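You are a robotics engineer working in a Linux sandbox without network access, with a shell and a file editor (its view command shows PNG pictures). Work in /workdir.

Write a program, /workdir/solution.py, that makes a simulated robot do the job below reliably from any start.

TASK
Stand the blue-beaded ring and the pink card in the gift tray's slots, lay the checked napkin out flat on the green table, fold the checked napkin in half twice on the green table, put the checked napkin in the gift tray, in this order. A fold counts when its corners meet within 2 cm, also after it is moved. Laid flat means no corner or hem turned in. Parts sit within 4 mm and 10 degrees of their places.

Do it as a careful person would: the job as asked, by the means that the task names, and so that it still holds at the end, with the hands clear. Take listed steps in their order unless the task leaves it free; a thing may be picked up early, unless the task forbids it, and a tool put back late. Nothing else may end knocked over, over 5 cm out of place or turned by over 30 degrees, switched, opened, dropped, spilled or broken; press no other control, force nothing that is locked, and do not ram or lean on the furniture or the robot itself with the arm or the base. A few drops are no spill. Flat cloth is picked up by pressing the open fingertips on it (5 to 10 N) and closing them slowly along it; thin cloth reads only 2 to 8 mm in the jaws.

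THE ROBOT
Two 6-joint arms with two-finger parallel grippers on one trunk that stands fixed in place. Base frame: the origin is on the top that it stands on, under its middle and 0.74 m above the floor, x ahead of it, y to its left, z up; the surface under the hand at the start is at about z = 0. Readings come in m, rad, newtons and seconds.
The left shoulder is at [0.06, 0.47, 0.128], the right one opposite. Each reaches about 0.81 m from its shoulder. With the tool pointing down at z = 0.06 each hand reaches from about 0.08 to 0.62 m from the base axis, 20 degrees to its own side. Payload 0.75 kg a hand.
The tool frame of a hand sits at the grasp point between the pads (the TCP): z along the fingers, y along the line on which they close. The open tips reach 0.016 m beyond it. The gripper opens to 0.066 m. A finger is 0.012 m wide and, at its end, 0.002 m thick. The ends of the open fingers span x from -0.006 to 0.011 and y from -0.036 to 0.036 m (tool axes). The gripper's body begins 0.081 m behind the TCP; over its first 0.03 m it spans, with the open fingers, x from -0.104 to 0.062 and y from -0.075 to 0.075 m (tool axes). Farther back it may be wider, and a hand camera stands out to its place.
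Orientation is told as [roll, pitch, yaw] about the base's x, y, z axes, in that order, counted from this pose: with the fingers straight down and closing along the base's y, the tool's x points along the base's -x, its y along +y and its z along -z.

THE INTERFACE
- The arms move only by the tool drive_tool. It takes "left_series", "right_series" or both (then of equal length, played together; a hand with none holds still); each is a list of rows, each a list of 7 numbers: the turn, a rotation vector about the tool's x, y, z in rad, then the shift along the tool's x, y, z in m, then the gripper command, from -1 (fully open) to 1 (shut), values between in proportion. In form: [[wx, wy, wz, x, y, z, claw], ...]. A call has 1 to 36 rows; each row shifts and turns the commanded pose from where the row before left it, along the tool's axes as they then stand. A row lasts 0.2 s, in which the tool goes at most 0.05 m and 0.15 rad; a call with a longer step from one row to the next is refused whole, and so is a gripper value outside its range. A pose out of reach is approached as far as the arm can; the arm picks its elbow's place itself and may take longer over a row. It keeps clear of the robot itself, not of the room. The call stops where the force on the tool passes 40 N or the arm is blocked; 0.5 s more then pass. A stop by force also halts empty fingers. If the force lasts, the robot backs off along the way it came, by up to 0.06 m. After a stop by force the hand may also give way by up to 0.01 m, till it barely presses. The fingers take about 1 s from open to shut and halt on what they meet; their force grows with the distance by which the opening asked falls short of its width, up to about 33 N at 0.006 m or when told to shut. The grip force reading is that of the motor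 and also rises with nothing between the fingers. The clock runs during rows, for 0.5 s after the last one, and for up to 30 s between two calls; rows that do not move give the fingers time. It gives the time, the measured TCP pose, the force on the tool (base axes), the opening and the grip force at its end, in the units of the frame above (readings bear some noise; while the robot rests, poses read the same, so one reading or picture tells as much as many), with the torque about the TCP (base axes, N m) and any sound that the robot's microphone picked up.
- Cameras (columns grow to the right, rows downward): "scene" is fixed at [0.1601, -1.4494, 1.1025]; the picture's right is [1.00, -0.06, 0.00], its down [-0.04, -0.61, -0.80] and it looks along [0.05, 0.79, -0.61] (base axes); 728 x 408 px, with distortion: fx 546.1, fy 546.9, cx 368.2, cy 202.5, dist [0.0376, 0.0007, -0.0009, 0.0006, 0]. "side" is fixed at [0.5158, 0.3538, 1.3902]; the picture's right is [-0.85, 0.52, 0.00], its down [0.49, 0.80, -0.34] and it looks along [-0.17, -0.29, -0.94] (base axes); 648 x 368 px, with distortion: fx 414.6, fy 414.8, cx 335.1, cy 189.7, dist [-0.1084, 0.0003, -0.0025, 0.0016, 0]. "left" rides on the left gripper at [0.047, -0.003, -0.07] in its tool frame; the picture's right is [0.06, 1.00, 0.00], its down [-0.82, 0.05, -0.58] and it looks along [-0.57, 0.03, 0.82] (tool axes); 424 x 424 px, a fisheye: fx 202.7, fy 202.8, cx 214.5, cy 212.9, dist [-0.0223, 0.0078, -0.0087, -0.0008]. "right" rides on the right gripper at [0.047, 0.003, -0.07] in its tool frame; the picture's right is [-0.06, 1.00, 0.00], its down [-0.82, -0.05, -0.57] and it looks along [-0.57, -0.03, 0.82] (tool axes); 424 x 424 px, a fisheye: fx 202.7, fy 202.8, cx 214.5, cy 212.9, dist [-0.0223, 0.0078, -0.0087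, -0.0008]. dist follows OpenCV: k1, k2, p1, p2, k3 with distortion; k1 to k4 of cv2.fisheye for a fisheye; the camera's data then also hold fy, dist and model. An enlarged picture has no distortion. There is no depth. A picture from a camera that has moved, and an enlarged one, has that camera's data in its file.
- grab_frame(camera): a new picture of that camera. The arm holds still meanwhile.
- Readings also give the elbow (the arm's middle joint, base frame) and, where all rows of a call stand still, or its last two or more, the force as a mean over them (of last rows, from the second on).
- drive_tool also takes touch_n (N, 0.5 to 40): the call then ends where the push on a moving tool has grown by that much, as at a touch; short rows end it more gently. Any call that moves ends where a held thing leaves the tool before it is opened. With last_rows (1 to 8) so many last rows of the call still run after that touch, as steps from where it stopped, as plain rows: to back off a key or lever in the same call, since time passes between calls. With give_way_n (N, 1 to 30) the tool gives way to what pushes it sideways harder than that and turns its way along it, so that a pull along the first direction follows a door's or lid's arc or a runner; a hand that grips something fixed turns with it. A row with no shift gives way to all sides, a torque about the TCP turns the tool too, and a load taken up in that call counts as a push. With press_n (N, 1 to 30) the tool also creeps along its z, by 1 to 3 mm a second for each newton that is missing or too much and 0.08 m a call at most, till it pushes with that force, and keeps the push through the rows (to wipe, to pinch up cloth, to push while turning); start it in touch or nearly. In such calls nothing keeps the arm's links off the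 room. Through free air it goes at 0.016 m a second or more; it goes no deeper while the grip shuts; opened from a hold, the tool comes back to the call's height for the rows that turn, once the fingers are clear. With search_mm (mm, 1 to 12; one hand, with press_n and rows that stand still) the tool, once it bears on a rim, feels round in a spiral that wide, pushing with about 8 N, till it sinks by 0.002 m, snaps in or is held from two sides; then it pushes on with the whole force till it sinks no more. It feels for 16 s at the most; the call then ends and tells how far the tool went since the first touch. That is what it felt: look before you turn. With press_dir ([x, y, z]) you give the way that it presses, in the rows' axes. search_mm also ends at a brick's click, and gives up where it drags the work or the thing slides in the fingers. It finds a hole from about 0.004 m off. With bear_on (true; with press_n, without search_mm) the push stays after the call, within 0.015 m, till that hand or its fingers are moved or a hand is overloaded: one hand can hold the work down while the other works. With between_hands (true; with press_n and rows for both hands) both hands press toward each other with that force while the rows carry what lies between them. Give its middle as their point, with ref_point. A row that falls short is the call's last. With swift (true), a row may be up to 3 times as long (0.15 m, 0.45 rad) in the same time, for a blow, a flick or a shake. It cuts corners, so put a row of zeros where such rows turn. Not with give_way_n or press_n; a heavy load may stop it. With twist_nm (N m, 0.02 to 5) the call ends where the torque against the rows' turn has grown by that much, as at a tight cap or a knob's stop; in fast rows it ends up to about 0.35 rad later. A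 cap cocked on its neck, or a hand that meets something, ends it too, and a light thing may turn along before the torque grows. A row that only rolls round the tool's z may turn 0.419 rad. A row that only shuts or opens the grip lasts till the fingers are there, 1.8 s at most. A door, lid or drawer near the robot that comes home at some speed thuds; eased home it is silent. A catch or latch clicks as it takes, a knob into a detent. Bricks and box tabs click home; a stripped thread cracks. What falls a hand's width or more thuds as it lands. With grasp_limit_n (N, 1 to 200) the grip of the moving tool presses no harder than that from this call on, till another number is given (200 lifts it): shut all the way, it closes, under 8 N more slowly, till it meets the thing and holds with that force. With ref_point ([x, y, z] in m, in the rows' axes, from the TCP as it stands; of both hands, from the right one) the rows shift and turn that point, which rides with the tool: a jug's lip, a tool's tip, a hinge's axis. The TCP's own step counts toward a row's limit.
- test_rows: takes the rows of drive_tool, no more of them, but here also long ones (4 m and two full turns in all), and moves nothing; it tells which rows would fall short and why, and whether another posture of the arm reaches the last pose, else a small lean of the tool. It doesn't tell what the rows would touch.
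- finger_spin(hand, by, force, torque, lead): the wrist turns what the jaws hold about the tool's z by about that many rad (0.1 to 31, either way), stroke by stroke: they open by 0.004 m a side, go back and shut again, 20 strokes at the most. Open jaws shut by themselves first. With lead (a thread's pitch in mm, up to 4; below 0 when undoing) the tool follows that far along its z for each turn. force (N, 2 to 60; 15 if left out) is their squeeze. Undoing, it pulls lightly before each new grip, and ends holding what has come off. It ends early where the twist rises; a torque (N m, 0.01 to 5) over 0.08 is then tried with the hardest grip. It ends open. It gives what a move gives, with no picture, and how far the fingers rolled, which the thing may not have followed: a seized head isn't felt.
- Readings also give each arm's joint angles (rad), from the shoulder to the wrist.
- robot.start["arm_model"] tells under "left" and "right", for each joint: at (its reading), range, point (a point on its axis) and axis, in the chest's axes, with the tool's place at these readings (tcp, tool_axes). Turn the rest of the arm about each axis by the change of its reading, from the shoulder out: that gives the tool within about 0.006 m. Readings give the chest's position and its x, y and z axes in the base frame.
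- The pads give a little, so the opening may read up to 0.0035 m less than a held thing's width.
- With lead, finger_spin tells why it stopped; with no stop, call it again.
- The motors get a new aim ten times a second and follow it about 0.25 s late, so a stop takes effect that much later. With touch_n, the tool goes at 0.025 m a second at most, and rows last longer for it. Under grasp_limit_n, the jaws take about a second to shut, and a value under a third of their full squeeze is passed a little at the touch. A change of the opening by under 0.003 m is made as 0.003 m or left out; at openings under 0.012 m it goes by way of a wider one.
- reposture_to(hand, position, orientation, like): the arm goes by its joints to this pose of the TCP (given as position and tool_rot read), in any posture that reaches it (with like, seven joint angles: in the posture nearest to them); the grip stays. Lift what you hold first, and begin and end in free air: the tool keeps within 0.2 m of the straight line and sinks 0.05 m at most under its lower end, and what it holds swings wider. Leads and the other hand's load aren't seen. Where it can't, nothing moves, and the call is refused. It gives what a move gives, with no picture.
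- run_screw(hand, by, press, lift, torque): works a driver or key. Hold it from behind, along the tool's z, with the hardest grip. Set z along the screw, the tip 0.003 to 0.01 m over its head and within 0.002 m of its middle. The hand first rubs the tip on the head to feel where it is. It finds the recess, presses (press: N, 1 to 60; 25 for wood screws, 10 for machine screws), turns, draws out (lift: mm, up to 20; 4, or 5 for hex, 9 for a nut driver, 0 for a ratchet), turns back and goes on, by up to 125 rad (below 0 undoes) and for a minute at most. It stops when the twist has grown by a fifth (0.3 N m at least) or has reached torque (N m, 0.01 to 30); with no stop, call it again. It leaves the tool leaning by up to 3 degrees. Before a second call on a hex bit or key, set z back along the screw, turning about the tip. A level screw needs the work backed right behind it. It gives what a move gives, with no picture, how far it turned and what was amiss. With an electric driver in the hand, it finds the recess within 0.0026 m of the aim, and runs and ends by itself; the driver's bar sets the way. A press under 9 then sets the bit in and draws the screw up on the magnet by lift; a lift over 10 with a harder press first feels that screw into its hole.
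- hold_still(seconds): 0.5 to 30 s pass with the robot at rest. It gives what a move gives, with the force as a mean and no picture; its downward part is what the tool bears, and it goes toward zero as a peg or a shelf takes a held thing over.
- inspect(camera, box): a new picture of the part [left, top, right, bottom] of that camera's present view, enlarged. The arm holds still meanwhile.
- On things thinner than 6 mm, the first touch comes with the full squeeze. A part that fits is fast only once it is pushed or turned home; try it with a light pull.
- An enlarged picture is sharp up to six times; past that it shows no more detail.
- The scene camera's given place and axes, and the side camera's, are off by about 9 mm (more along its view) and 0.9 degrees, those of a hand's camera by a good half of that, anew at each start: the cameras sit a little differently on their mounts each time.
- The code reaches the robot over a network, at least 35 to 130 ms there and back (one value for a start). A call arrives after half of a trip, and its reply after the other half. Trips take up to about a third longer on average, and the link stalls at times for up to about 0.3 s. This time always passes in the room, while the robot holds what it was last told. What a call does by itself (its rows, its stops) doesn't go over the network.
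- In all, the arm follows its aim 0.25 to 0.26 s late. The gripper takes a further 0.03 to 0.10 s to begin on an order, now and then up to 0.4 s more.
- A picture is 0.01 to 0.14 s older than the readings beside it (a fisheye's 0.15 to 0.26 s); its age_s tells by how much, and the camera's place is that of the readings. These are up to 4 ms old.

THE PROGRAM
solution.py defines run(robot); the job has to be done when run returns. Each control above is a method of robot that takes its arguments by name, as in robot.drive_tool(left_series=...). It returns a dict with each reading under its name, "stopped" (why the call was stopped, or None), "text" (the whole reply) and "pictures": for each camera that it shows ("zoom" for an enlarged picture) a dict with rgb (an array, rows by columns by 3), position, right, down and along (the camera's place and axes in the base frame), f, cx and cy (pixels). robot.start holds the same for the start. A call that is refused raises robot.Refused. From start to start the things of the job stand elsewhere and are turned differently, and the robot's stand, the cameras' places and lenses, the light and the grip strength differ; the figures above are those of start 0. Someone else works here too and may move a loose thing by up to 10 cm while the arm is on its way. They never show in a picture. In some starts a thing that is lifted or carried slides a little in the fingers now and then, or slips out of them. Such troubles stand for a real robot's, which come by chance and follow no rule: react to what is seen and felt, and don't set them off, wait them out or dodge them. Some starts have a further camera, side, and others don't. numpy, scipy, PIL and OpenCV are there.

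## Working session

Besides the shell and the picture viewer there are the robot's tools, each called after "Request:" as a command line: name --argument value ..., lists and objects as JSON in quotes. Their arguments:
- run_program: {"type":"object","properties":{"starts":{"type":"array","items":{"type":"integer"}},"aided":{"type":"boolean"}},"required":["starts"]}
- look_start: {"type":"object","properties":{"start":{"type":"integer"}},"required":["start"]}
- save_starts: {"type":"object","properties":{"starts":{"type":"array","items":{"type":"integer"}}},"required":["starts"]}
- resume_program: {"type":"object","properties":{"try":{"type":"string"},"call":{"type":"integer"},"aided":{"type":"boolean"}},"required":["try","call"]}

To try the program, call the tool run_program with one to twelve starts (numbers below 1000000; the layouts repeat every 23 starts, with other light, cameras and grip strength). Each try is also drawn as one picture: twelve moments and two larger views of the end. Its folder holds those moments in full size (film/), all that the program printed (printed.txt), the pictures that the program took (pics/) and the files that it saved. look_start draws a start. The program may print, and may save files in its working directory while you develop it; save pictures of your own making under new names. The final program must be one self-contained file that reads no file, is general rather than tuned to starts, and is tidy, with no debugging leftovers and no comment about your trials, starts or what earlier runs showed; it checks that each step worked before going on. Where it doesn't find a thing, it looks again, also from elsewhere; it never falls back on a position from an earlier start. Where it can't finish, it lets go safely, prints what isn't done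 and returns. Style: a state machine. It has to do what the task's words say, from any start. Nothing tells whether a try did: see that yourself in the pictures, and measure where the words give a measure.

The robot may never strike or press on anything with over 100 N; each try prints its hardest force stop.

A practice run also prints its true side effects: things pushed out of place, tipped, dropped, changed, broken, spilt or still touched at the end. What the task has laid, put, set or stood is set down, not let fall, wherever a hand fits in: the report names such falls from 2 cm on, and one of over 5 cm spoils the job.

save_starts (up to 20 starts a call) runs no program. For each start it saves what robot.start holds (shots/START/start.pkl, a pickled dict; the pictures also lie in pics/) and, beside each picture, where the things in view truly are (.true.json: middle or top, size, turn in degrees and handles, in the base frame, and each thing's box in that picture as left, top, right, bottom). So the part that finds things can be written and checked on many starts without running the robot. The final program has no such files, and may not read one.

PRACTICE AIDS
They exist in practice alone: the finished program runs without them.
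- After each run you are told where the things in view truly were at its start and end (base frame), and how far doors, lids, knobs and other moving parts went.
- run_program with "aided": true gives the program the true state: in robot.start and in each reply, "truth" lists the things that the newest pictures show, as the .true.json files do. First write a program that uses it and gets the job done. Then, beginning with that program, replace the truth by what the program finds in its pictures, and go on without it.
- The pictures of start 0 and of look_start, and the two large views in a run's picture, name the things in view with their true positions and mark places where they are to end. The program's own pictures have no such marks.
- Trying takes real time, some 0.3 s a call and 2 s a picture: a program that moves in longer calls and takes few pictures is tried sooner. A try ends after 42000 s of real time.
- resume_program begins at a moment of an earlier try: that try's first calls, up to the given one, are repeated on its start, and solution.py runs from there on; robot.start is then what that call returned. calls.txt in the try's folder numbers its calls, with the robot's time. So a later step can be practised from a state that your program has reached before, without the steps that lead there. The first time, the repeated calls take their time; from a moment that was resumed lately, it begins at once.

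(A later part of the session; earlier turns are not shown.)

View /workdir/pics/m.png

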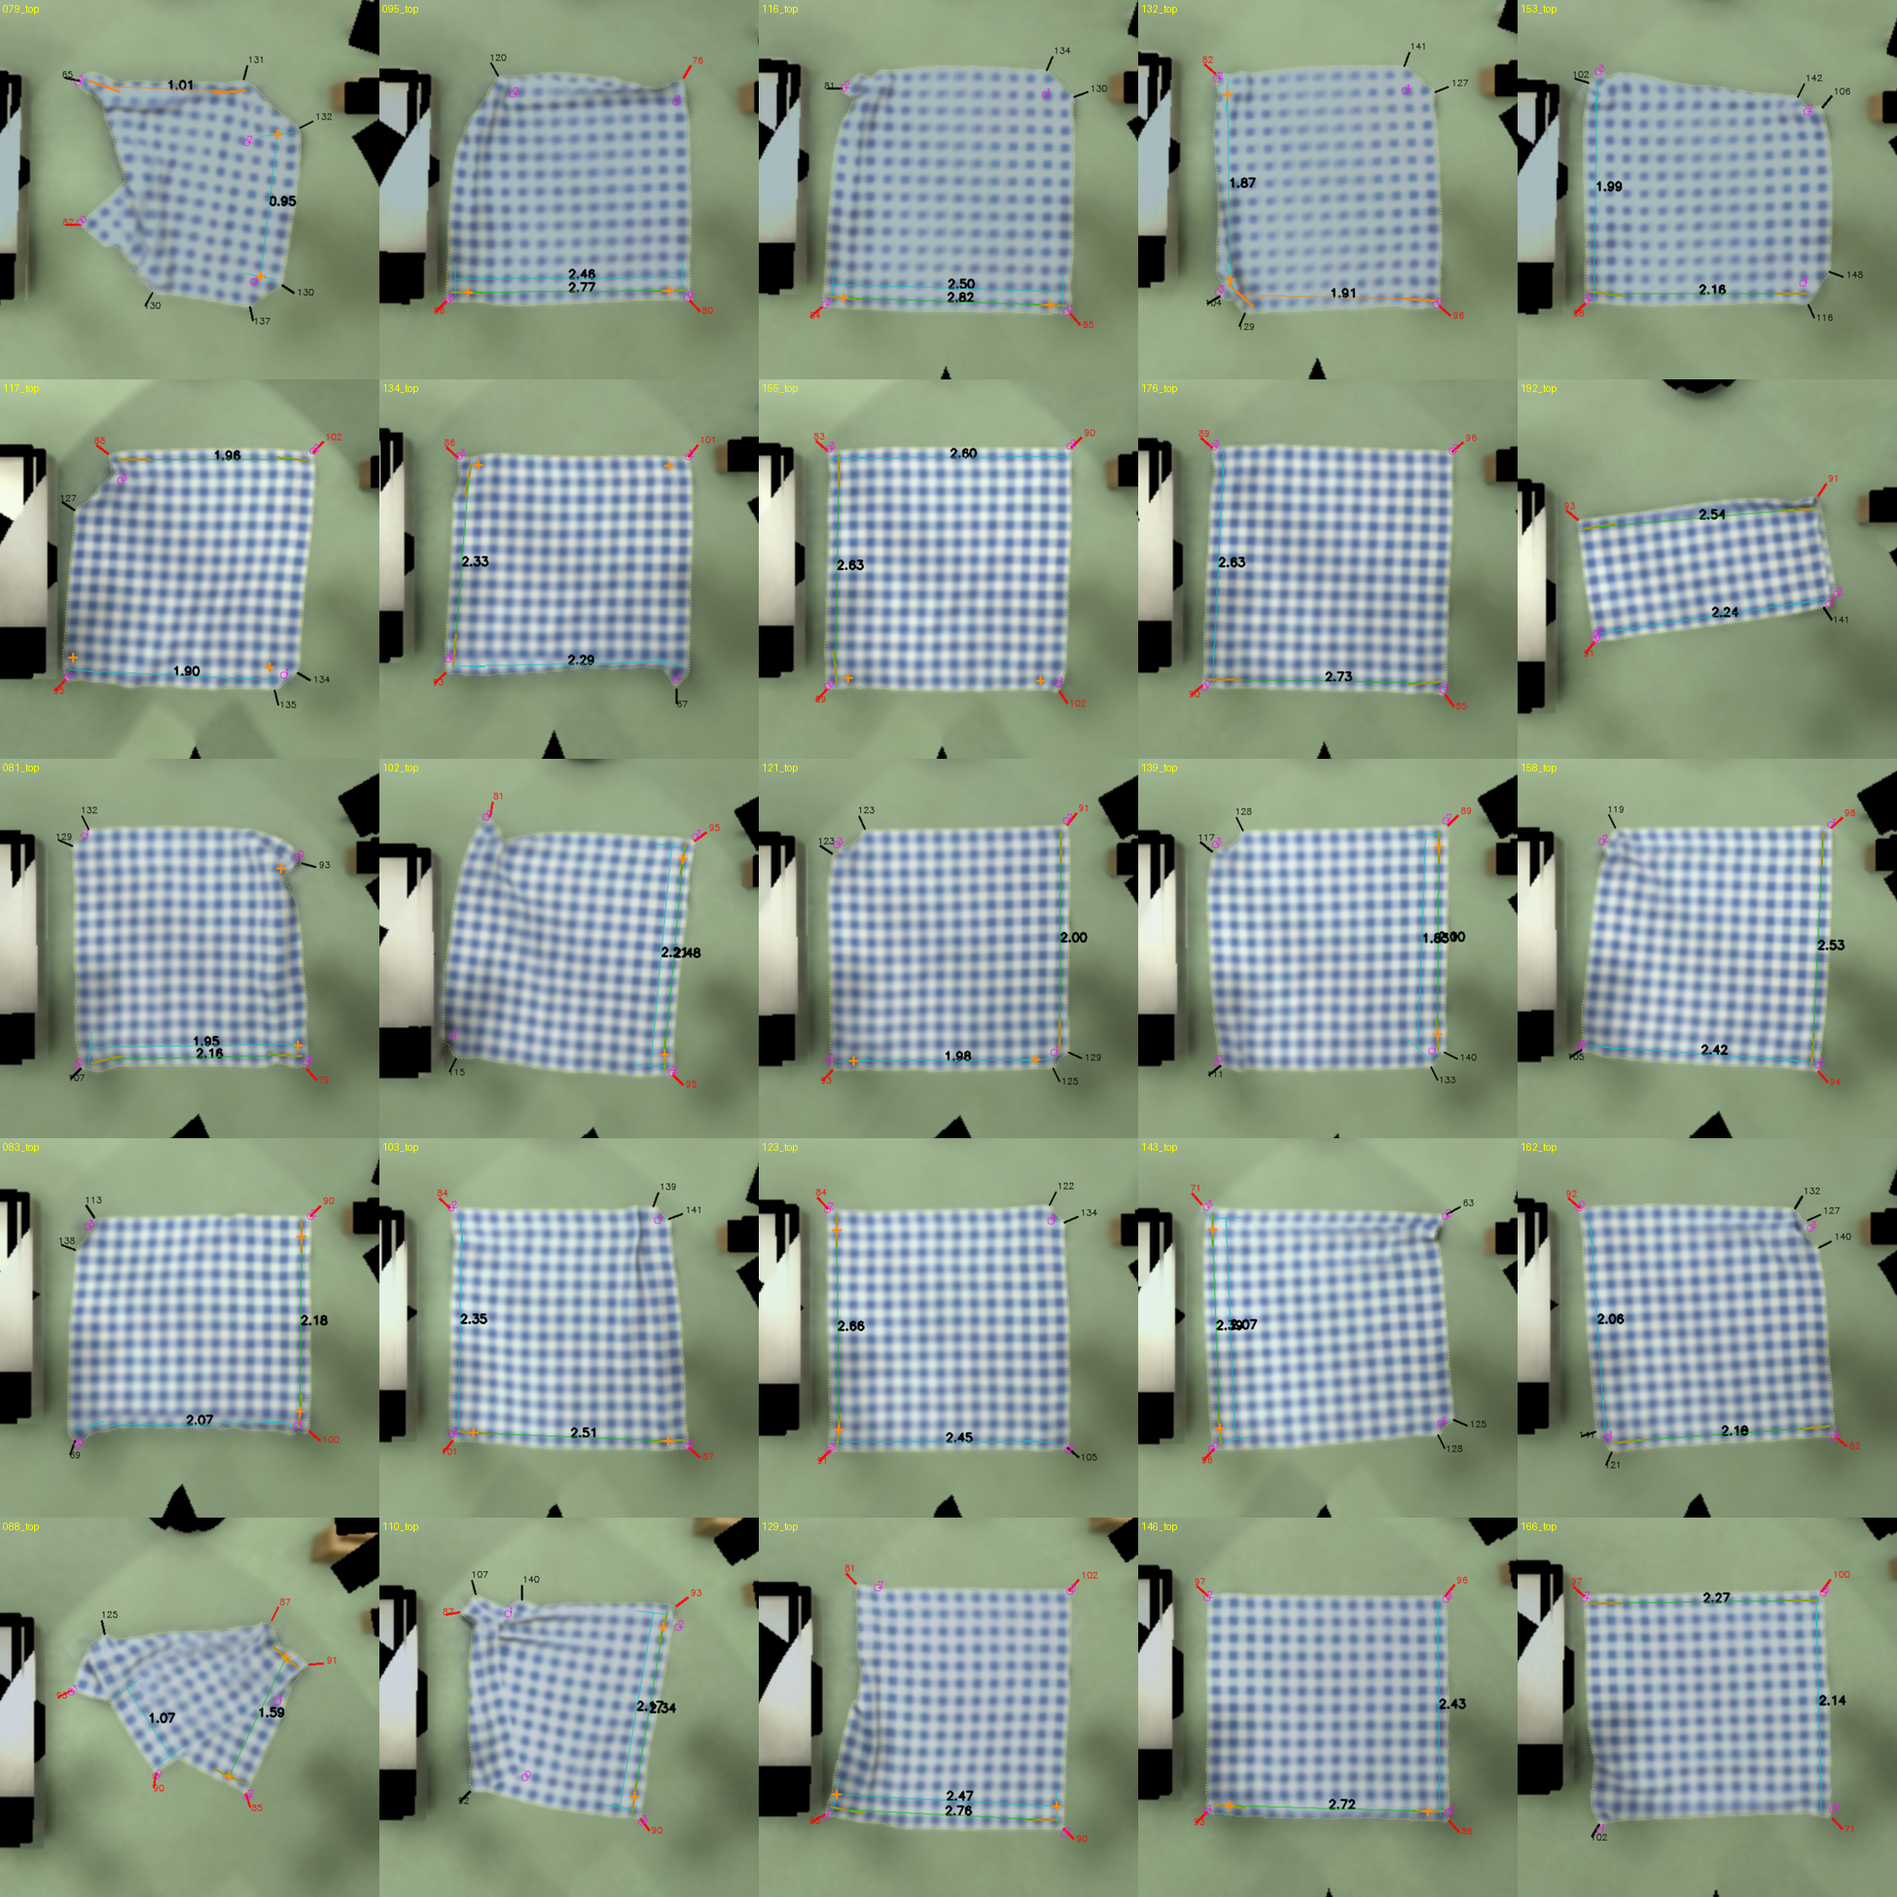

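```bash
cd /workdir; wc -l src/*.py; cat src/g_cloth.py
```

```text
   137 src/a_head.py
   207 src/b_arm.py
   127 src/c_picture.py
   166 src/d_calib.py
   265 src/e_body.py
   200 src/f_map.py
   308 src/f_things.py
   658 src/g_cloth.py
   525 src/h_parts.py
   348 src/i_job.py
  2941 total
from f_map import *

# ---------------------------------------------------------------------------- handling the napkin

HOVER = 0.08
TOUCH = 0.005               # height of fingertips that just touch the cloth
DEEP_BITE = 0.048           # the jaws' opening for a pinch through all layers
FOLD_BITE = 0.054           # and for one in which a finger pushes an edge up against the other one
BENCH = np.array([0.34, 0.0, 0.0])                      # where both hands work with ease
WORK = Box(np.array([0.38, 0.01, 0.0]), 0.0, (0.52, 0.42), 1.0)     # what the napkin sweeps over
SCOOP = 0.95                # lean of the fingers when one of them slips under an edge
CLASP_PLACE, CLASP_DEPTH = 0.074, 0.024     # of the clasp for the second fold, from the open edge and from the hem
OVERHANG = 0.023                            # of the hem there, beyond the table's edge
# The way of that fold, on which the flap hangs about plumb: how far the hand is from where the hem lay, how far
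# toward the open edge and how high, and the lean of its fingers.
PAGE_WAY = [(0.045, 0.0, 0.038, 1.05), (0.082, 0.0, 0.072, 0.7), (0.128, 0.002, 0.115, 0.3), (0.172, 0.004, 0.132, 0.0),
            (0.22, 0.006, 0.09, -0.1), (0.26, 0.007, 0.05, -0.3), (0.291, 0.007, 0.025, -0.6), (0.306, 0.007, 0.014, -0.75)]
# The last of a neat lay: how far the hands are ahead of their end, inside it and above it. Hanging corners
# are drawn outward as they touch down; a fold's layers are drawn straight.
SPREAD_LANDING = [(-0.012, 0.0, 0.036), (0.01, 0.0, 0.026), (-0.004, 0.017, 0.006), (-0.008, 0.023, 0.0), (0.0, 0.0, 0.0)]
FOLD_LANDING = [(-0.015, 0.0, 0.022), (0.004, 0.0, 0.01), (0.0, 0.0, 0.0)]
V = {}  # dev

# The left hand's poses at its pinch and raised, the way out from the spine, the right hand's way in and its joint angles.
Clasp = namedtuple("Clasp", "pin raised outward entry q")

# For the flat, the halved and the quartered napkin: the ranges of its long and its short sides, how far its outline
# may stray from them, and how far it may stay from their corners.
OUTLINES = [([(0.33, 0.36), (0.33, 0.36)], 0.007, 0.008),
            ([(0.33, 0.354), (0.16, 0.18)], 0.0055, 0.014),
            ([(0.16, 0.184), (0.155, 0.184)], 0.005, 0.015)]


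def overview(body, centre):
    """Look at the table round a point, with each hand that gets near enough."""
    postures, lookers = {arm: arm.parked for arm in body.arms}, []
    for arm in body.arms:
        poses, costs = [], []
        for out, aside, z in itertools.product((0, 0.05, 0.1, 0.17, 0.25, 0.35), (0.14, 0.2), (0.3, 0.34)):
            near = at_height(centre, z) + arm.side * aside * Y
            tip = near + out * unit(at_height(arm.shoulder - near, 0))
            aim = at_height(centre, 0) + arm.side * 0.05 * Y - tip
            poses.append(Pose(tip, attitude(bearing(tip - arm.shoulder), np.arctan2(norm(aim[:2]), z), bearing(aim))))
            costs.append(2 * norm(aim[:2]))
        for choice in body.ranked(arm, poses, costs):
            if body.clearance({**postures, arm: choice.q}) > 0.02:
                postures[arm] = choice.q
                lookers.append(arm)
                break
    body.travel(postures, widths=dict.fromkeys(body.arms, OPEN))
    return [body.look(arm) for arm in lookers]


def see_napkin(body, near):
    """The napkin from above. It is looked for round a point first, and then all over the table."""
    for place in (near, BENCH, BENCH + 0.33 * Y, BENCH - 0.33 * Y, BENCH - 0.25 * X):
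        try:
            top = TopView(overview(body, place), body.room)
        except Unseen:
            continue
        if norm(top.middle - place) < 0.12 and top.hidden < 0.02:
            return top
        return TopView(overview(body, top.middle), body.room)
    raise Trouble("the napkin is nowhere to be seen")


def level_choices(body, arm, tip, yaws, costs):
    """Poses at a point that have both fingertips level, easiest first."""
    out = tip - arm.shoulder
    ways = [(Pose(tip, attitude(yaw, lean)), cost) for yaw, cost in zip(yaws, costs)
            for lean in np.arange(-0.75, 0.76, 0.15) if lean * np.cos(yaw - bearing(out)) > -0.2 or norm(out[:2]) < 0.45]
    return body.ranked(arm, *zip(*ways), skip=["bed"])


def pinch_choices(body, arm, grip, askew=(0, 0.25, -0.25)):
    turns = np.tile(askew, 2)
    with arm.supposing(DEEP_BITE):
        return level_choices(body, arm, at_height(grip.p, TOUCH),
                             grip.across + np.repeat([0.5, -0.5], len(askew)) * np.pi + turns, 1.5 * np.abs(turns))


def compatible(body, choices):
    """A choice for each of one or two hands, such that the arms keep apart; with their cost, easiest first."""
    balls = {arm: [arm.balls(choice.q) for choice in choices[arm]] for arm in choices}
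    sets = []
    for picks in itertools.product(*(zip(choices[arm], balls[arm]) for arm in choices)):
        chosen, hulls = zip(*picks)
        gap = gap_between(*hulls) - 0.012 if len(hulls) > 1 else 1.0
        if gap > 0:
            sets.append((sum(choice.cost for choice in chosen) + np.exp(-gap / 0.02), dict(zip(choices, chosen))))
    return sorted(sets, key=lambda option: option[0])


def hovering(arm, pose, height=HOVER):
    above = shifted(pose, height * Z)
    return above if arm.solve(above) is not None else arm.upright(above.p, yaw_of(pose.R))


def holds_cloth(arm):
    return arm.cargo is None and arm.width < 0.001 and arm.gap > 0.0007


def approach(body, poses, bite):
    """Take the hands to above these poses, any other hand out of the way."""
    postures = {arm: arm.solve(hovering(arm, poses[arm])) if arm in poses else arm.parked for arm in body.arms}
    body.travel(postures, widths=dict.fromkeys(poses, bite))


def press(body, poses, force):
    """Lower the open fingertips onto the cloth at these poses."""
    body.move({arm: shifted(pose, 0.01 * Z) for arm, pose in poses.items()}, step=0.025, rest=1, skip=["bed"])
    body.move(poses, step=0.008, rest=1, free=False, skip=["bed"])
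    body.bear_down(list(poses), force)
    LOG('press', poses)


def lift(body, arms, by=0.018):
    """Raise the shut jaws a little, and make sure that they hold the cloth."""
    for arm in arms:
        arm.push = np.zeros(3)
    body.move({arm: hovering(arm, arm.aim, by) for arm in arms}, step=0.004, free=False, skip=["bed", "arms"])
    LOG('lifted', arms)
    if not all(map(holds_cloth, arms)):
        raise Trouble("a pinch came up empty")


def before_nip(poses, bite, ways):
    return {arm: shifted(pose, bite / 2 * ways[arm]) for arm, pose in poses.items()} if ways else poses


def check_nip(body, choices, bite, ways):
    """Make sure that the hands have a way down to a pinch, and through it."""
    starts = before_nip({arm: choice.pose for arm, choice in choices.items()}, bite, ways)
    with ExitStack() as stack:
        for arm in choices:
            stack.enter_context(arm.supposing(bite))
        body.plan({arm: [shifted(start, -0.004 * Z), shifted(start, 0.01 * Z), hovering(arm, start)] for arm, start in starts.items()},
                  {arm: choice.q for arm, choice in choices.items()}, 0.025, ["bed"] + ["arms"] * (len(choices) == 1))


def nip(body, poses, bite, ways=None):
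    """Pinch the cloth at these poses; with ways, only the finger that lies toward its hand's way moves."""
    starts = before_nip(poses, bite, ways)
    approach(body, starts, bite)
    press(body, starts, 4)
    if ways:
        work_jaws(body, ways, 0.0)
    else:
        body.grip(dict.fromkeys(poses, 0.0), pace=0.006)
    LOG('shut', poses)


def pinch(body, poses, bite=BITE, ways=None):
    nip(body, poses, bite, ways)
    lift(body, list(poses))


def work_jaws(body, ways, width):
    """Open or shut the jaws, slowly; of each hand only the finger that lies toward its way moves."""
    count = max(1, int(max(abs(width - arm.width) for arm in ways) / 0.007))
    widths = {arm: np.linspace(arm.width, width, count + 1)[1:] for arm in ways}
    paths = {arm: [shifted(arm.aim, way * (w - arm.width) / 2) for w in widths[arm]] for arm, way in ways.items()}
    plans = body.plan(paths, {arm: arm.goal for arm in ways}, skip=["bed"])
    body.play({arm: list(zip(plans[arm], widths[arm])) for arm in ways}, free=False)


def withdraw(body, arms, width=None):
    """Raise the hands off the cloth: straight up, or else back along their fingers or toward their shoulders."""
    for arm in arms:
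        arm.push = np.zeros(3)
    for clear in (hovering, lambda arm, pose: backed(pose, HOVER),
                  lambda arm, pose: shifted(pose, HOVER * Z + 0.04 * unit(arm.shoulder - pose.p)),
                  lambda arm, pose: arm.upright(pose.p + HOVER * Z, yaw_of(pose.R), 0.4)):
        try:
            return body.follow({arm: [shifted(arm.aim, 0.015 * Z), clear(arm, shifted(arm.aim, 0.005 * Z))] for arm in arms},
                               step=0.025, skip=["bed"], widths=width and dict.fromkeys(arms, width))
        except NoWay:
            continue
    raise NoWay("the hands can't be raised")


def release(body, arms):
    body.grip(dict.fromkeys(arms, DEEP_BITE), pace=0.008)
    withdraw(body, arms)


def lean_of(pose):
    """The lean that attitude() takes to give a pose with level fingertips."""
    return np.arctan2(pose.R[:, 2] @ heading(yaw_of(pose.R)), -pose.R[2, 2])


def slide(body, grips, stops, height):
    """Press the open fingertips on the cloth and slide it along the table.

    A stop is a place for the middle between the hands, and the turn that they have made round it by then."""
    middle = np.mean([grip.p for grip in grips.values()], axis=0)
    marks = np.array([np.r_[place[:2], turn] for place, turn in [(middle, 0.0), *stops]])
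    shares = np.linspace(0, len(stops), 6 * len(stops) + 1)

    def tip(arm, mark):
        return at_height(at_height(mark, 0) + rot(mark[2] * Z) @ (grips[arm].p - middle), height)

    for _, firsts in compatible(body, {arm: pinch_choices(body, arm, grip)[:12] for arm, grip in grips.items()})[:24]:
        yaws, picks = {arm: yaw_of(first.pose.R) for arm, first in firsts.items()}, [firsts]
        for mark in marks[1:]:
            options = {arm: level_choices(body, arm, tip(arm, mark), [yaws[arm] + mark[2]], [0.0]) for arm in grips}
            picks += [choices for _, choices in compatible(body, options)[:1]]
        if len(picks) < len(marks):
            continue
        paths = {}
        for arm in grips:
            way = np.c_[marks, [lean_of(pick[arm].pose) for pick in picks]]
            way = np.array([np.interp(shares, range(len(way)), column) for column in way.T]).T
            paths[arm] = [Pose(tip(arm, mark), attitude(yaws[arm] + mark[2], mark[3])) for mark in way]
        try:
            body.plan(paths, {arm: first.q for arm, first in firsts.items()}, skip=["arms"] * (len(grips) == 1))
        except NoWay:
            continue
        starts = {arm: path[0] for arm, path in paths.items()}
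        approach(body, starts, DEEP_BITE if len(grips) > 1 else OPEN)
        press(body, starts, 4)
        body.follow({arm: [shifted(pose, (arm.aim.p[2] - height) * Z) for pose in path[1:]] for arm, path in paths.items()},
                    step=0.012, free=False)
        LOG('slid')
        return withdraw(body, list(grips))
    raise NoWay("the hands can't slide the napkin there")


def lower_cloth(body, arms):
    """Bring hands that hold the cloth down to the table: straight down, or else toward the bench."""
    for other in set(body.arms) - set(arms):
        body.travel({other: other.parked})
    offset = at_height(BENCH - np.mean([arm.pose.p for arm in arms], axis=0), 0)
    for share in (0.0, 0.5, 1.0):
        try:
            return body.move({arm: arm.upright(at_height(arm.pose.p + share * offset, 0.015), yaw_of(arm.pose.R), 0.3)
                              for arm in arms}, step=0.025, free=False, skip=["bed"])
        except NoWay:
            continue


def carried(ways, least=0.0, spacing=0.08):
    """Upright poses along equally long lists of points and yaws, one list for each arm."""
    paths = {arm: [] for arm in ways}
    for k in range(len(next(iter(ways.values()))) - 1):
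        count = int(max(norm(way[k + 1][0] - way[k][0]) for way in ways.values()) / spacing) + 1
        for arm, way in ways.items():
            (a, u), (b, v) = way[k:k + 2]
            paths[arm] += [arm.upright(a + (b - a) * t, u + (v - u) * t, least) for t in np.arange(1, count + 1) / count]
    return paths


def staleness(point, used):
    """How near a point is to places where pinches led nowhere."""
    return sum(np.exp(-(norm((point - other)[:2]) / 0.035) ** 2) for other in used)


def trail_lines(body, arm):
    """Where the far corner of a trailed napkin may come to lie, and the way it is trailed; best first."""
    x, y, angle = np.array(list(itertools.product(np.arange(0.2, 0.56, 0.03), np.arange(-0.12, 0.13, 0.03),
                                                  np.arange(0, 2 * np.pi, 0.15)))).T
    tails, alongs = np.c_[x, y, 0 * x], np.c_[np.cos(angle), np.sin(angle), 0 * x]
    covered = (tails[:, None] + np.array([0, 0.13, 0.13, 0.28, 0.28, 0.45])[:, None] * alongs[:, None]
               + np.array([0, 0.11, -0.11, 0.07, -0.07, 0])[:, None] * np.cross(Z, alongs)[:, None])
    cost = (20 * np.maximum(0.035 - body.room.distance(covered).min(1), 0)
            + 8 * np.maximum(norm((covered[:, -1] - arm.shoulder)[:, :2]) - 0.58, 0)
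            + 8 * np.maximum(norm((tails - arm.shoulder)[:, :2]) - 0.55, 0)
            + 8 * np.maximum(0.15 - covered[..., 0].min(1), 0) + 4 * norm(tails + 0.08 * alongs - [0.31, 0, 0]))
    return [(tails[i], alongs[i]) for i in np.argsort(cost)[:3]]


def plan_trail(body, top, used):
    """A pinch, and a path that lifts the napkin by it and trails it out across the table."""
    lines = {arm: trail_lines(body, arm) for arm in body.arms}
    for corner in sorted(top.corners(), key=lambda corner: 0.15 * staleness(corner.p - 0.04 * corner.outward, used)
                         - norm(corner.p - top.middle) - 0.1 * corner.true):
        grips = (Grip(corner.p - bite * corner.outward, bearing(corner.outward) + turn)
                 for bite in np.arange(0.03, 0.09, 0.004) for turn in (np.pi / 2, 0))
        grip = next(filter(top.has_room, grips), None)
        for arm in sorted(body.arms, key=lambda arm: norm(corner.p - arm.shoulder) - 0.2 * arm.side) if grip else ():
            for choice, (tail, along) in itertools.product(pinch_choices(body, arm, grip)[:6], lines[arm]):
                yaw = yaw_of(choice.pose.R)
                last = yaw + wrap(bearing(along) - bearing(corner.outward))
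                over = at_height((grip.p + top.middle) / 2, 0.2)
                way = [(at_height(grip.p, 0.03), yaw), (over, yaw), (at_height(top.middle, 0.47), (3 * yaw + last) / 4),
< truncated lines 298-370 >
...span + slack

    def run(self, slack=0.002):
        body = self.body
        body.follow(self.abreast(self.up, self.span), step=0.033, rest=1)
        taut = self.draw_taut(slack)
        LOG('taut', self.span, taut, self)
        for span in (taut, (taut + self.span) / 2, self.span):
            try:
                body.run(self.descent(span, {arm: arm.goal for arm in body.arms}), rest=1, free=False)
                LOG('laid')
                return
            except NoWay:
                continue
        raise NoWay("the hands can't lay the napkin down there")


def first_lay(options):
    """The cheapest of several lays, given by cost and arguments, that the arms can carry out; or None."""
    for _, arguments in sorted(options, key=lambda option: option[0])[:20]:
        try:
            return Lay(*arguments)
        except NoWay:
            continue
    return None


def plan_spread(body, hem, middle, flip):
    """A lay by a hem, with either hand at either of its ends; or None. With flip, the napkin's other face comes up."""
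    options, neat = [], hem.lengthwise and norm(hem.grips[0].p - hem.grips[1].p) > 0.24 and not flip
    grips = [grip._replace(p=grip.p + hem.lengthwise * BITE / 2 * heading(grip.across)) for grip in hem.grips]
    for ends in (grips, grips[::-1]):
        turn = wrap(np.pi / 2 - bearing(ends[0].p - ends[1].p))
        ahead = (1 if flip else -1) * np.sign(X @ rot(turn * Z) @ hem.inward) * X
        if abs(turn) < 2.1:
            pairs = compatible(body, {arm: pinch_choices(body, arm, grip, [0] if neat else (0, 0.25, -0.25))[:14]
                                      for arm, grip in zip(body.arms, ends)})
            way = (0.35 * X + 0.145 * ahead, 0.28 + 0.02 * ahead[0], 0.41 * ahead, neat and SPREAD_LANDING, hem.lengthwise)
            options += [(cost + 0.3 * abs(turn) - ahead[0], (body, choices, middle, turn, *way)) for cost, choices in pairs[:10]]
    return first_lay(options)


def outward(poses):
    """For each of two hands, the way along its jaws that leads from the other one."""
    middle = np.mean([pose.p for pose in poses.values()], axis=0)
    return {arm: pose.R[:, 1] * np.sign(pose.R[:, 1] @ (pose.p - middle)) for arm, pose in poses.items()}


def spread(body, lay, hem):
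    """Lift the napkin by a hem, draw it taut and lay it out.

    After a neat lay, the outer fingers smooth the pinched corners out as the jaws open."""
    pinch(body, lay.poses, BITE, lay.ways)
    lay.run(max(SIDE + 0.008 - hem.length, 0.004) if hem.lengthwise and lay.span > 0.24 else 1.1 * SIDE - lay.span)
    if not lay.landing:
        return release(body, body.arms)
    body.bear_down(body.arms, 4)
    work_jaws(body, outward({arm: arm.aim for arm in body.arms}), BITE)
    LOG('cloth', 'opened')
    body.move({arm: shifted(arm.aim, 0.02 * lay.ahead) for arm in body.arms}, step=0.008, free=False)
    withdraw(body, body.arms)


def fold_grips(corners, along, inset):
    """Grips at the middles of those two sides of the napkin that run about along a direction."""
    k = np.argmax(np.abs(unit(np.roll(corners, -1, 0) - corners)[:2] @ along))
    a, b, c, d = np.roll(corners, -k, 0)
    first, second = (a + b) / 2, (c + d) / 2
    inward = unit(second - first)
    return [Grip(first + inset * inward, bearing(b - a)), Grip(second - inset * inward, bearing(c - d))]


def lay_fold(body, lay, stroke):
    """Lift the pinched napkin so that it hangs in halves, and lay it down so.

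    The rear fingers stay put as the jaws open, and then stroke the fold over."""
    lay.run()
    body.settle({arm: shifted(arm.aim, 0.003 * Z) for arm in body.arms}, 0.0015, 1)
    work_jaws(body, dict.fromkeys(body.arms, -X), 0.03)
    LOG('cloth', 'opened')
    body.move({arm: shifted(arm.aim, -stroke * X) for arm in body.arms}, step=0.008, free=False)
    LOG('stroked')
    withdraw(body, body.arms)


def fold_first(body, corners):
    """Fold the flat napkin by the middles of two sides; its open edge comes to face away from the robot."""
    options, grips = [], fold_grips(corners + 0.002 * X, X, 0.013)
    for ends in (grips, grips[::-1]):
        turn = wrap(np.pi / 2 - bearing(ends[0].p - ends[1].p), np.pi)
        pairs = compatible(body, {arm: pinch_choices(body, arm, grip, [0])[:14] for arm, grip in zip(body.arms, ends)})
        options += [(cost + 5 * x, (body, choices, corners.mean(0), turn, x * X, 0.146, -0.27 * X, FOLD_LANDING))
                    for cost, choices in pairs[:3] for x in (0.24, 0.27)]
    lay = first_lay(options)
    if lay is None:
        raise NoWay("the napkin can't be folded where it lies")
    pinch(body, lay.poses, DEEP_BITE)
    lay_fold(body, lay, 0.03)


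def rolled(way, roll, skew, sense):
    """Tool axes whose jaws close in the upright plane of a way; the fingers lean along it by roll, to its left by skew."""
    return rot(-roll * np.cross(Z, way)) @ rot(skew * way) @ attitude(bearing(way) + sense * np.pi / 2)


def edge_of(corners, facing):
    """The ends of the napkin's side that about faces a way, the left one first as seen from outside."""
    return [corners[np.argmax(corners @ (facing + side * np.cross(facing, Z)))] for side in (1, -1)]


def clasps(body, corners, way, skews, layers):
    """Ways to clasp the folded napkin by the middle of the edge where a way enters it, easiest first.

    The spine lies to the left of the way."""
    (left, right), (spine, loose) = body.arms, edge_of(corners, -way)
    across = unit(loose - spine)
    way = np.cross(Z, across)

    def point(along, inset, z):
        return at_height(spine + along * way + inset * across, z)

    def scooping(R, along, z):
        """The right hand's pose that has its lower fingertip at a place."""
        return Pose(point(along, 0.1, z) + OPEN / 2 * R[:, 1] * np.sign(R[2, 1]), R)

    turns = [rot(-0.035 * layers * way) @ attitude(bearing(way) + turn, lean, bearing(way))
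             for turn in (0, np.pi) for lean in (0, 0.2, -0.2, -0.4)]
    pins = body.ranked(left, [Pose(point(0.025, 0.035, TOUCH + 0.0005 * layers), R) for R in turns])
    for _, pin, q in pins[:2]:
        raised = [Pose(at_height(pin.p + 0.02 * way + 0.02 * across, 0.05), rot(-skew * way) @ pin.R) for skew in (0.15, 0.3, 0.5)]
        ways = list(itertools.product(skews, (1, -1)))
        entries = [scooping(rolled(way, SCOOP, *lean), 0.02, 0.007) for lean in ways]
        with left.supposing(0.0), right.supposing(OPEN):
            pairs = compatible(body, {left: body.ranked(left, raised), right: body.ranked(right, entries)})
        for _, choices in pairs[:12]:
            R = choices[right].pose.R
            entry = [scooping(R, -0.012, 0.047), scooping(R, -0.012, 0.007), choices[right].pose]
            try:
                body.plan({left: [shifted(pin, -FOLD_BITE / 2 * across), pin, choices[left].pose]}, {left: q}, skip=["arms"])
                body.plan({right: entry}, {right: choices[right].q}, skip=["arms"])
                yield Clasp(pin, choices[left].pose, -across, entry, choices[right].q)
            except NoWay:
                continue


def clasp(body, plan):
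    """Take an edge with all its layers as they lie: the left hand raises it, and the right one gets a finger under it."""
    left, right = body.arms
    LOG('page', [np.round(p.R[:, 2], 1).tolist() + [round(float(p.R[0, 0]), 1)] for p in [plan.pin, plan.raised, plan.entry[2]]])
    nip(body, {left: plan.pin}, FOLD_BITE, {left: plan.outward})
    LOG('cloth', 'nipped')
    left.push = np.zeros(3)
    body.move({left: plan.raised}, step=0.008, free=False)
    LOG('lifted', [left])
    LOG('cloth', 'pinched')
    if not holds_cloth(left):
        raise Trouble("a pinch came up empty")
    body.travel({right: right.solve(plan.entry[0], plan.q)}, widths={right: OPEN})
    body.move({right: plan.entry[1]}, step=0.015, rest=1)
    body.move({right: plan.entry[2]}, step=0.008, rest=1, free=False)
    body.grip({right: 0.0}, pace=0.009)
    LOG('cloth', 'clasped')
    body.grip({left: 0.03}, pace=0.01)
    body.move({left: backed(left.aim, 0.06)}, step=0.02, skip=["arms"])
    body.travel({left: left.parked})
    LOG('cloth', 'alone')
    if not holds_cloth(right):
        raise Trouble("the clasp missed the edge")


def jaw_toward(arm, way):
    """The way along a hand's jaws that is nearer to this one."""
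    return arm.aim.R[:, 1] * np.sign(arm.aim.R[:, 1] @ way)


def lane(room):
    """Middles and bearings of the halved napkin on its way between mast and tray, till it hangs over the table's edge."""
    rim, inward, stops = room.boxes["near rim"], heading(room.table[0]), []
    for angle, share in ((0.5, 0.0), (0.36, 0.5), (0.22, 1.0)):
        way, left = heading(angle), heading(angle + np.pi / 2)
        tray = (rectangle(rim.centre, rim.yaw, rim.size, 0.0) @ left).max()
        aside = max((tray - MAST_FOOT[0]) / 2, -MAST_FOOT[0] - SIDE / 4 - 0.03) * left
        clasp = aside - SIDE / 2 * way + (CLASP_PLACE - SIDE / 4) * left
        over = -(room.table[3] + OVERHANG + 0.006 + clasp @ inward) / (way @ inward)
        stops.append((aside + (0.29 + share * (over - 0.29)) * way, angle))
    return stops


def half_at_edge(top, middle, way):
    """Corners of the halved napkin that was slid to a place at the table's edge; None if it doesn't lie neatly there."""
    left = np.cross(Z, way)
    loose, hem, spine = (top.side(*(middle + np.reshape(ends, (2, 2)) @ [way, left])) for ends in (
        (-0.11, -0.085, 0.14, -0.085), (0.17, -0.055, 0.17, 0.055), (0.06, 0.085, 0.14, 0.085)))
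    if not (loose and hem and spine):
        return None
    way, left = loose[1], np.cross(Z, loose[1])
    far = crossing((loose[0] + CLASP_PLACE * left, way), hem)
    return rectangle(far - SIDE / 2 * way + (SIDE / 4 - CLASP_PLACE) * left, bearing(way), (SIDE, SIDE / 2), 0.0)


def overhang(room, corners):
    """The place where the hem of such a half is clasped, and how far it is beyond the table's edge."""
    hem = corners[0] + CLASP_PLACE * unit(corners[3] - corners[0])
    return hem, -room.on_table(hem)


def plan_turn(body, corners):
    """The right hand's poses that get a finger under the hem that hangs over, and that turn it onto the far hem."""
    right, way, (hem, over) = body.right, unit(corners[1] - corners[0]), overhang(body.room, corners)
    ways = list(itertools.product((0.1, 0.3), (1, -1)))

    def scooping(R, along, z):
        return Pose(at_height(hem + along * way, z) + OPEN / 2 * R[:, 1] * np.sign(R[2, 1]), R)

    for (skew, sense), twist in itertools.product(ways, (0.1, 0.3, 0.5)):
        R = rolled(way, 1.3, skew, sense)
        entry = [scooping(R, *place) for place in ((-0.03, 0.08), (-0.03, -0.025), (over - 0.003, -0.022),
                                                   (over - 0.003, 0.009), (CLASP_DEPTH, 0.009))]
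        arc = [Pose(hem + along * way + aside * np.cross(way, Z) + z * Z, rolled(way, roll, skew + share * (twist - skew), sense))
               for share, (along, aside, z, roll) in zip(np.linspace(0.2, 1, len(PAGE_WAY)), PAGE_WAY)]
        q = right.solve(entry[0])
        try:
            if q is not None:
                with right.supposing(OPEN):
                    body.plan({right: entry[1:]}, {right: q}, skip=["arms"])
                with right.supposing(0.02):
                    body.plan({right: entry[-1:] + arc + [backed(arc[-1], 0.06)]}, {right: q}, skip=["arms"])
                LOG('page', skew, sense, twist, round(over, 4))
                return q, entry[1:], arc
        except NoWay:
            continue
    raise NoWay("the napkin can't be folded where it lies")


def fold_second(body, corners):
    """Clasp the hem of the halved napkin where it hangs over the table's edge, and turn it onto the far hem."""
    right = body.right
    q, entry, arc = plan_turn(body, corners)
    body.travel(body.alone(right, q), widths={right: OPEN})
    body.move({right: entry[0]}, step=0.025, rest=1)
    LOG('cloth', 'before')
    body.move({right: entry[1]}, step=0.008, rest=1, free=False)
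    LOG('cloth', 'under')
    body.follow({right: entry[2:]}, step=0.008, rest=1, free=False)
    LOG('cloth', 'in')
    work_jaws(body, {right: jaw_toward(right, Z)}, 0.0)
    body.follow({right: arc[:1]}, step=0.015, free=False)
    LOG('cloth', 'clasped')
    if not holds_cloth(right):
        raise Trouble("the clasp missed the hem")
    body.follow({right: arc[1:]}, step=0.015, rest=1, free=False)
    LOG('cloth', 'turned')
    work_jaws(body, {right: jaw_toward(right, Z)}, 0.02)
    body.move({right: backed(right.aim, 0.06)}, step=0.012)
    LOG('cloth', 'left')


def folds_of(quad):
    """How often the napkin is folded in half, to judge by its outline; None if that fits no neat fold."""
    pairs = sorted((quad.sides[::2], quad.sides[1::2]), key=lambda pair: -pair.sum())
    for folds, (ranges, strays, cuts) in enumerate(OUTLINES):
        if quad.strays < strays and quad.cuts.max() < cuts and all(
                low < pair.min() and pair.max() < high for pair, (low, high) in zip(pairs, ranges)):
            return folds
    return None


def has_ear(quad):
    """Whether the napkin lies open but for a tucked corner."""
    return folds_of(quad._replace(cuts=quad.cuts / 5)) == 0 and folds_of(quad) is None


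def lies_in(top, bed):
    """Whether the folded napkin lies within the tray's bed, no larger than it was."""
    size = cv2.minAreaRect(top.outline[:, :2].astype(np.float32))[1]
    return box_distance(bed._replace(top=1.0), top.outline).max() < -0.002 and 0.11 < min(size) and max(size) < 0.19


def stow(body, corners, facing, bed):
    """Clasp the folded napkin by its last fold, which faces the tray, and draw it over the rim onto the bed."""
    right, forward = body.right, heading(bed.yaw - np.pi / 2)
    turn = rot(wrap(bearing(forward) - bearing(facing)) * Z)
    for plan in clasps(body, corners, -facing, (0.0, -0.15, -0.3, 0.15), 4):
        start = plan.entry[-1]
        aside = (start.p - corners.mean(0)) @ np.cross(Z, facing) * np.cross(Z, forward)
        path = [shifted(start, 0.02 * facing + 0.02 * Z)] + [
            Pose(at_height(bed.centre + aside + along * forward, z), rot(raised * np.cross(Z, -forward)) @ turn @ start.R)
            for along, z, raised in ((-0.12, 0.06, 0.1), (-0.03, 0.055, 0.3), (0.05, 0.035, 0.45), (0.062, 0.026, 0.45))]
        try:
            with right.supposing(0.02):
                body.plan({right: path}, {right: plan.q}, skip=["arms", "bed"])
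        except NoWay:
            continue
        clasp(body, plan)
        body.follow({right: path}, step=0.02, rest=1, free=False, skip=["bed"])
        LOG('cloth', 'drawn')
        work_jaws(body, {right: jaw_toward(right, forward)}, 0.02)
        LOG('cloth', 'opened')
        body.move({right: backed(right.aim, 0.07)}, step=0.012, skip=["bed"])
        return
    raise NoWay("the folded napkin can't be brought to the tray from there")
```

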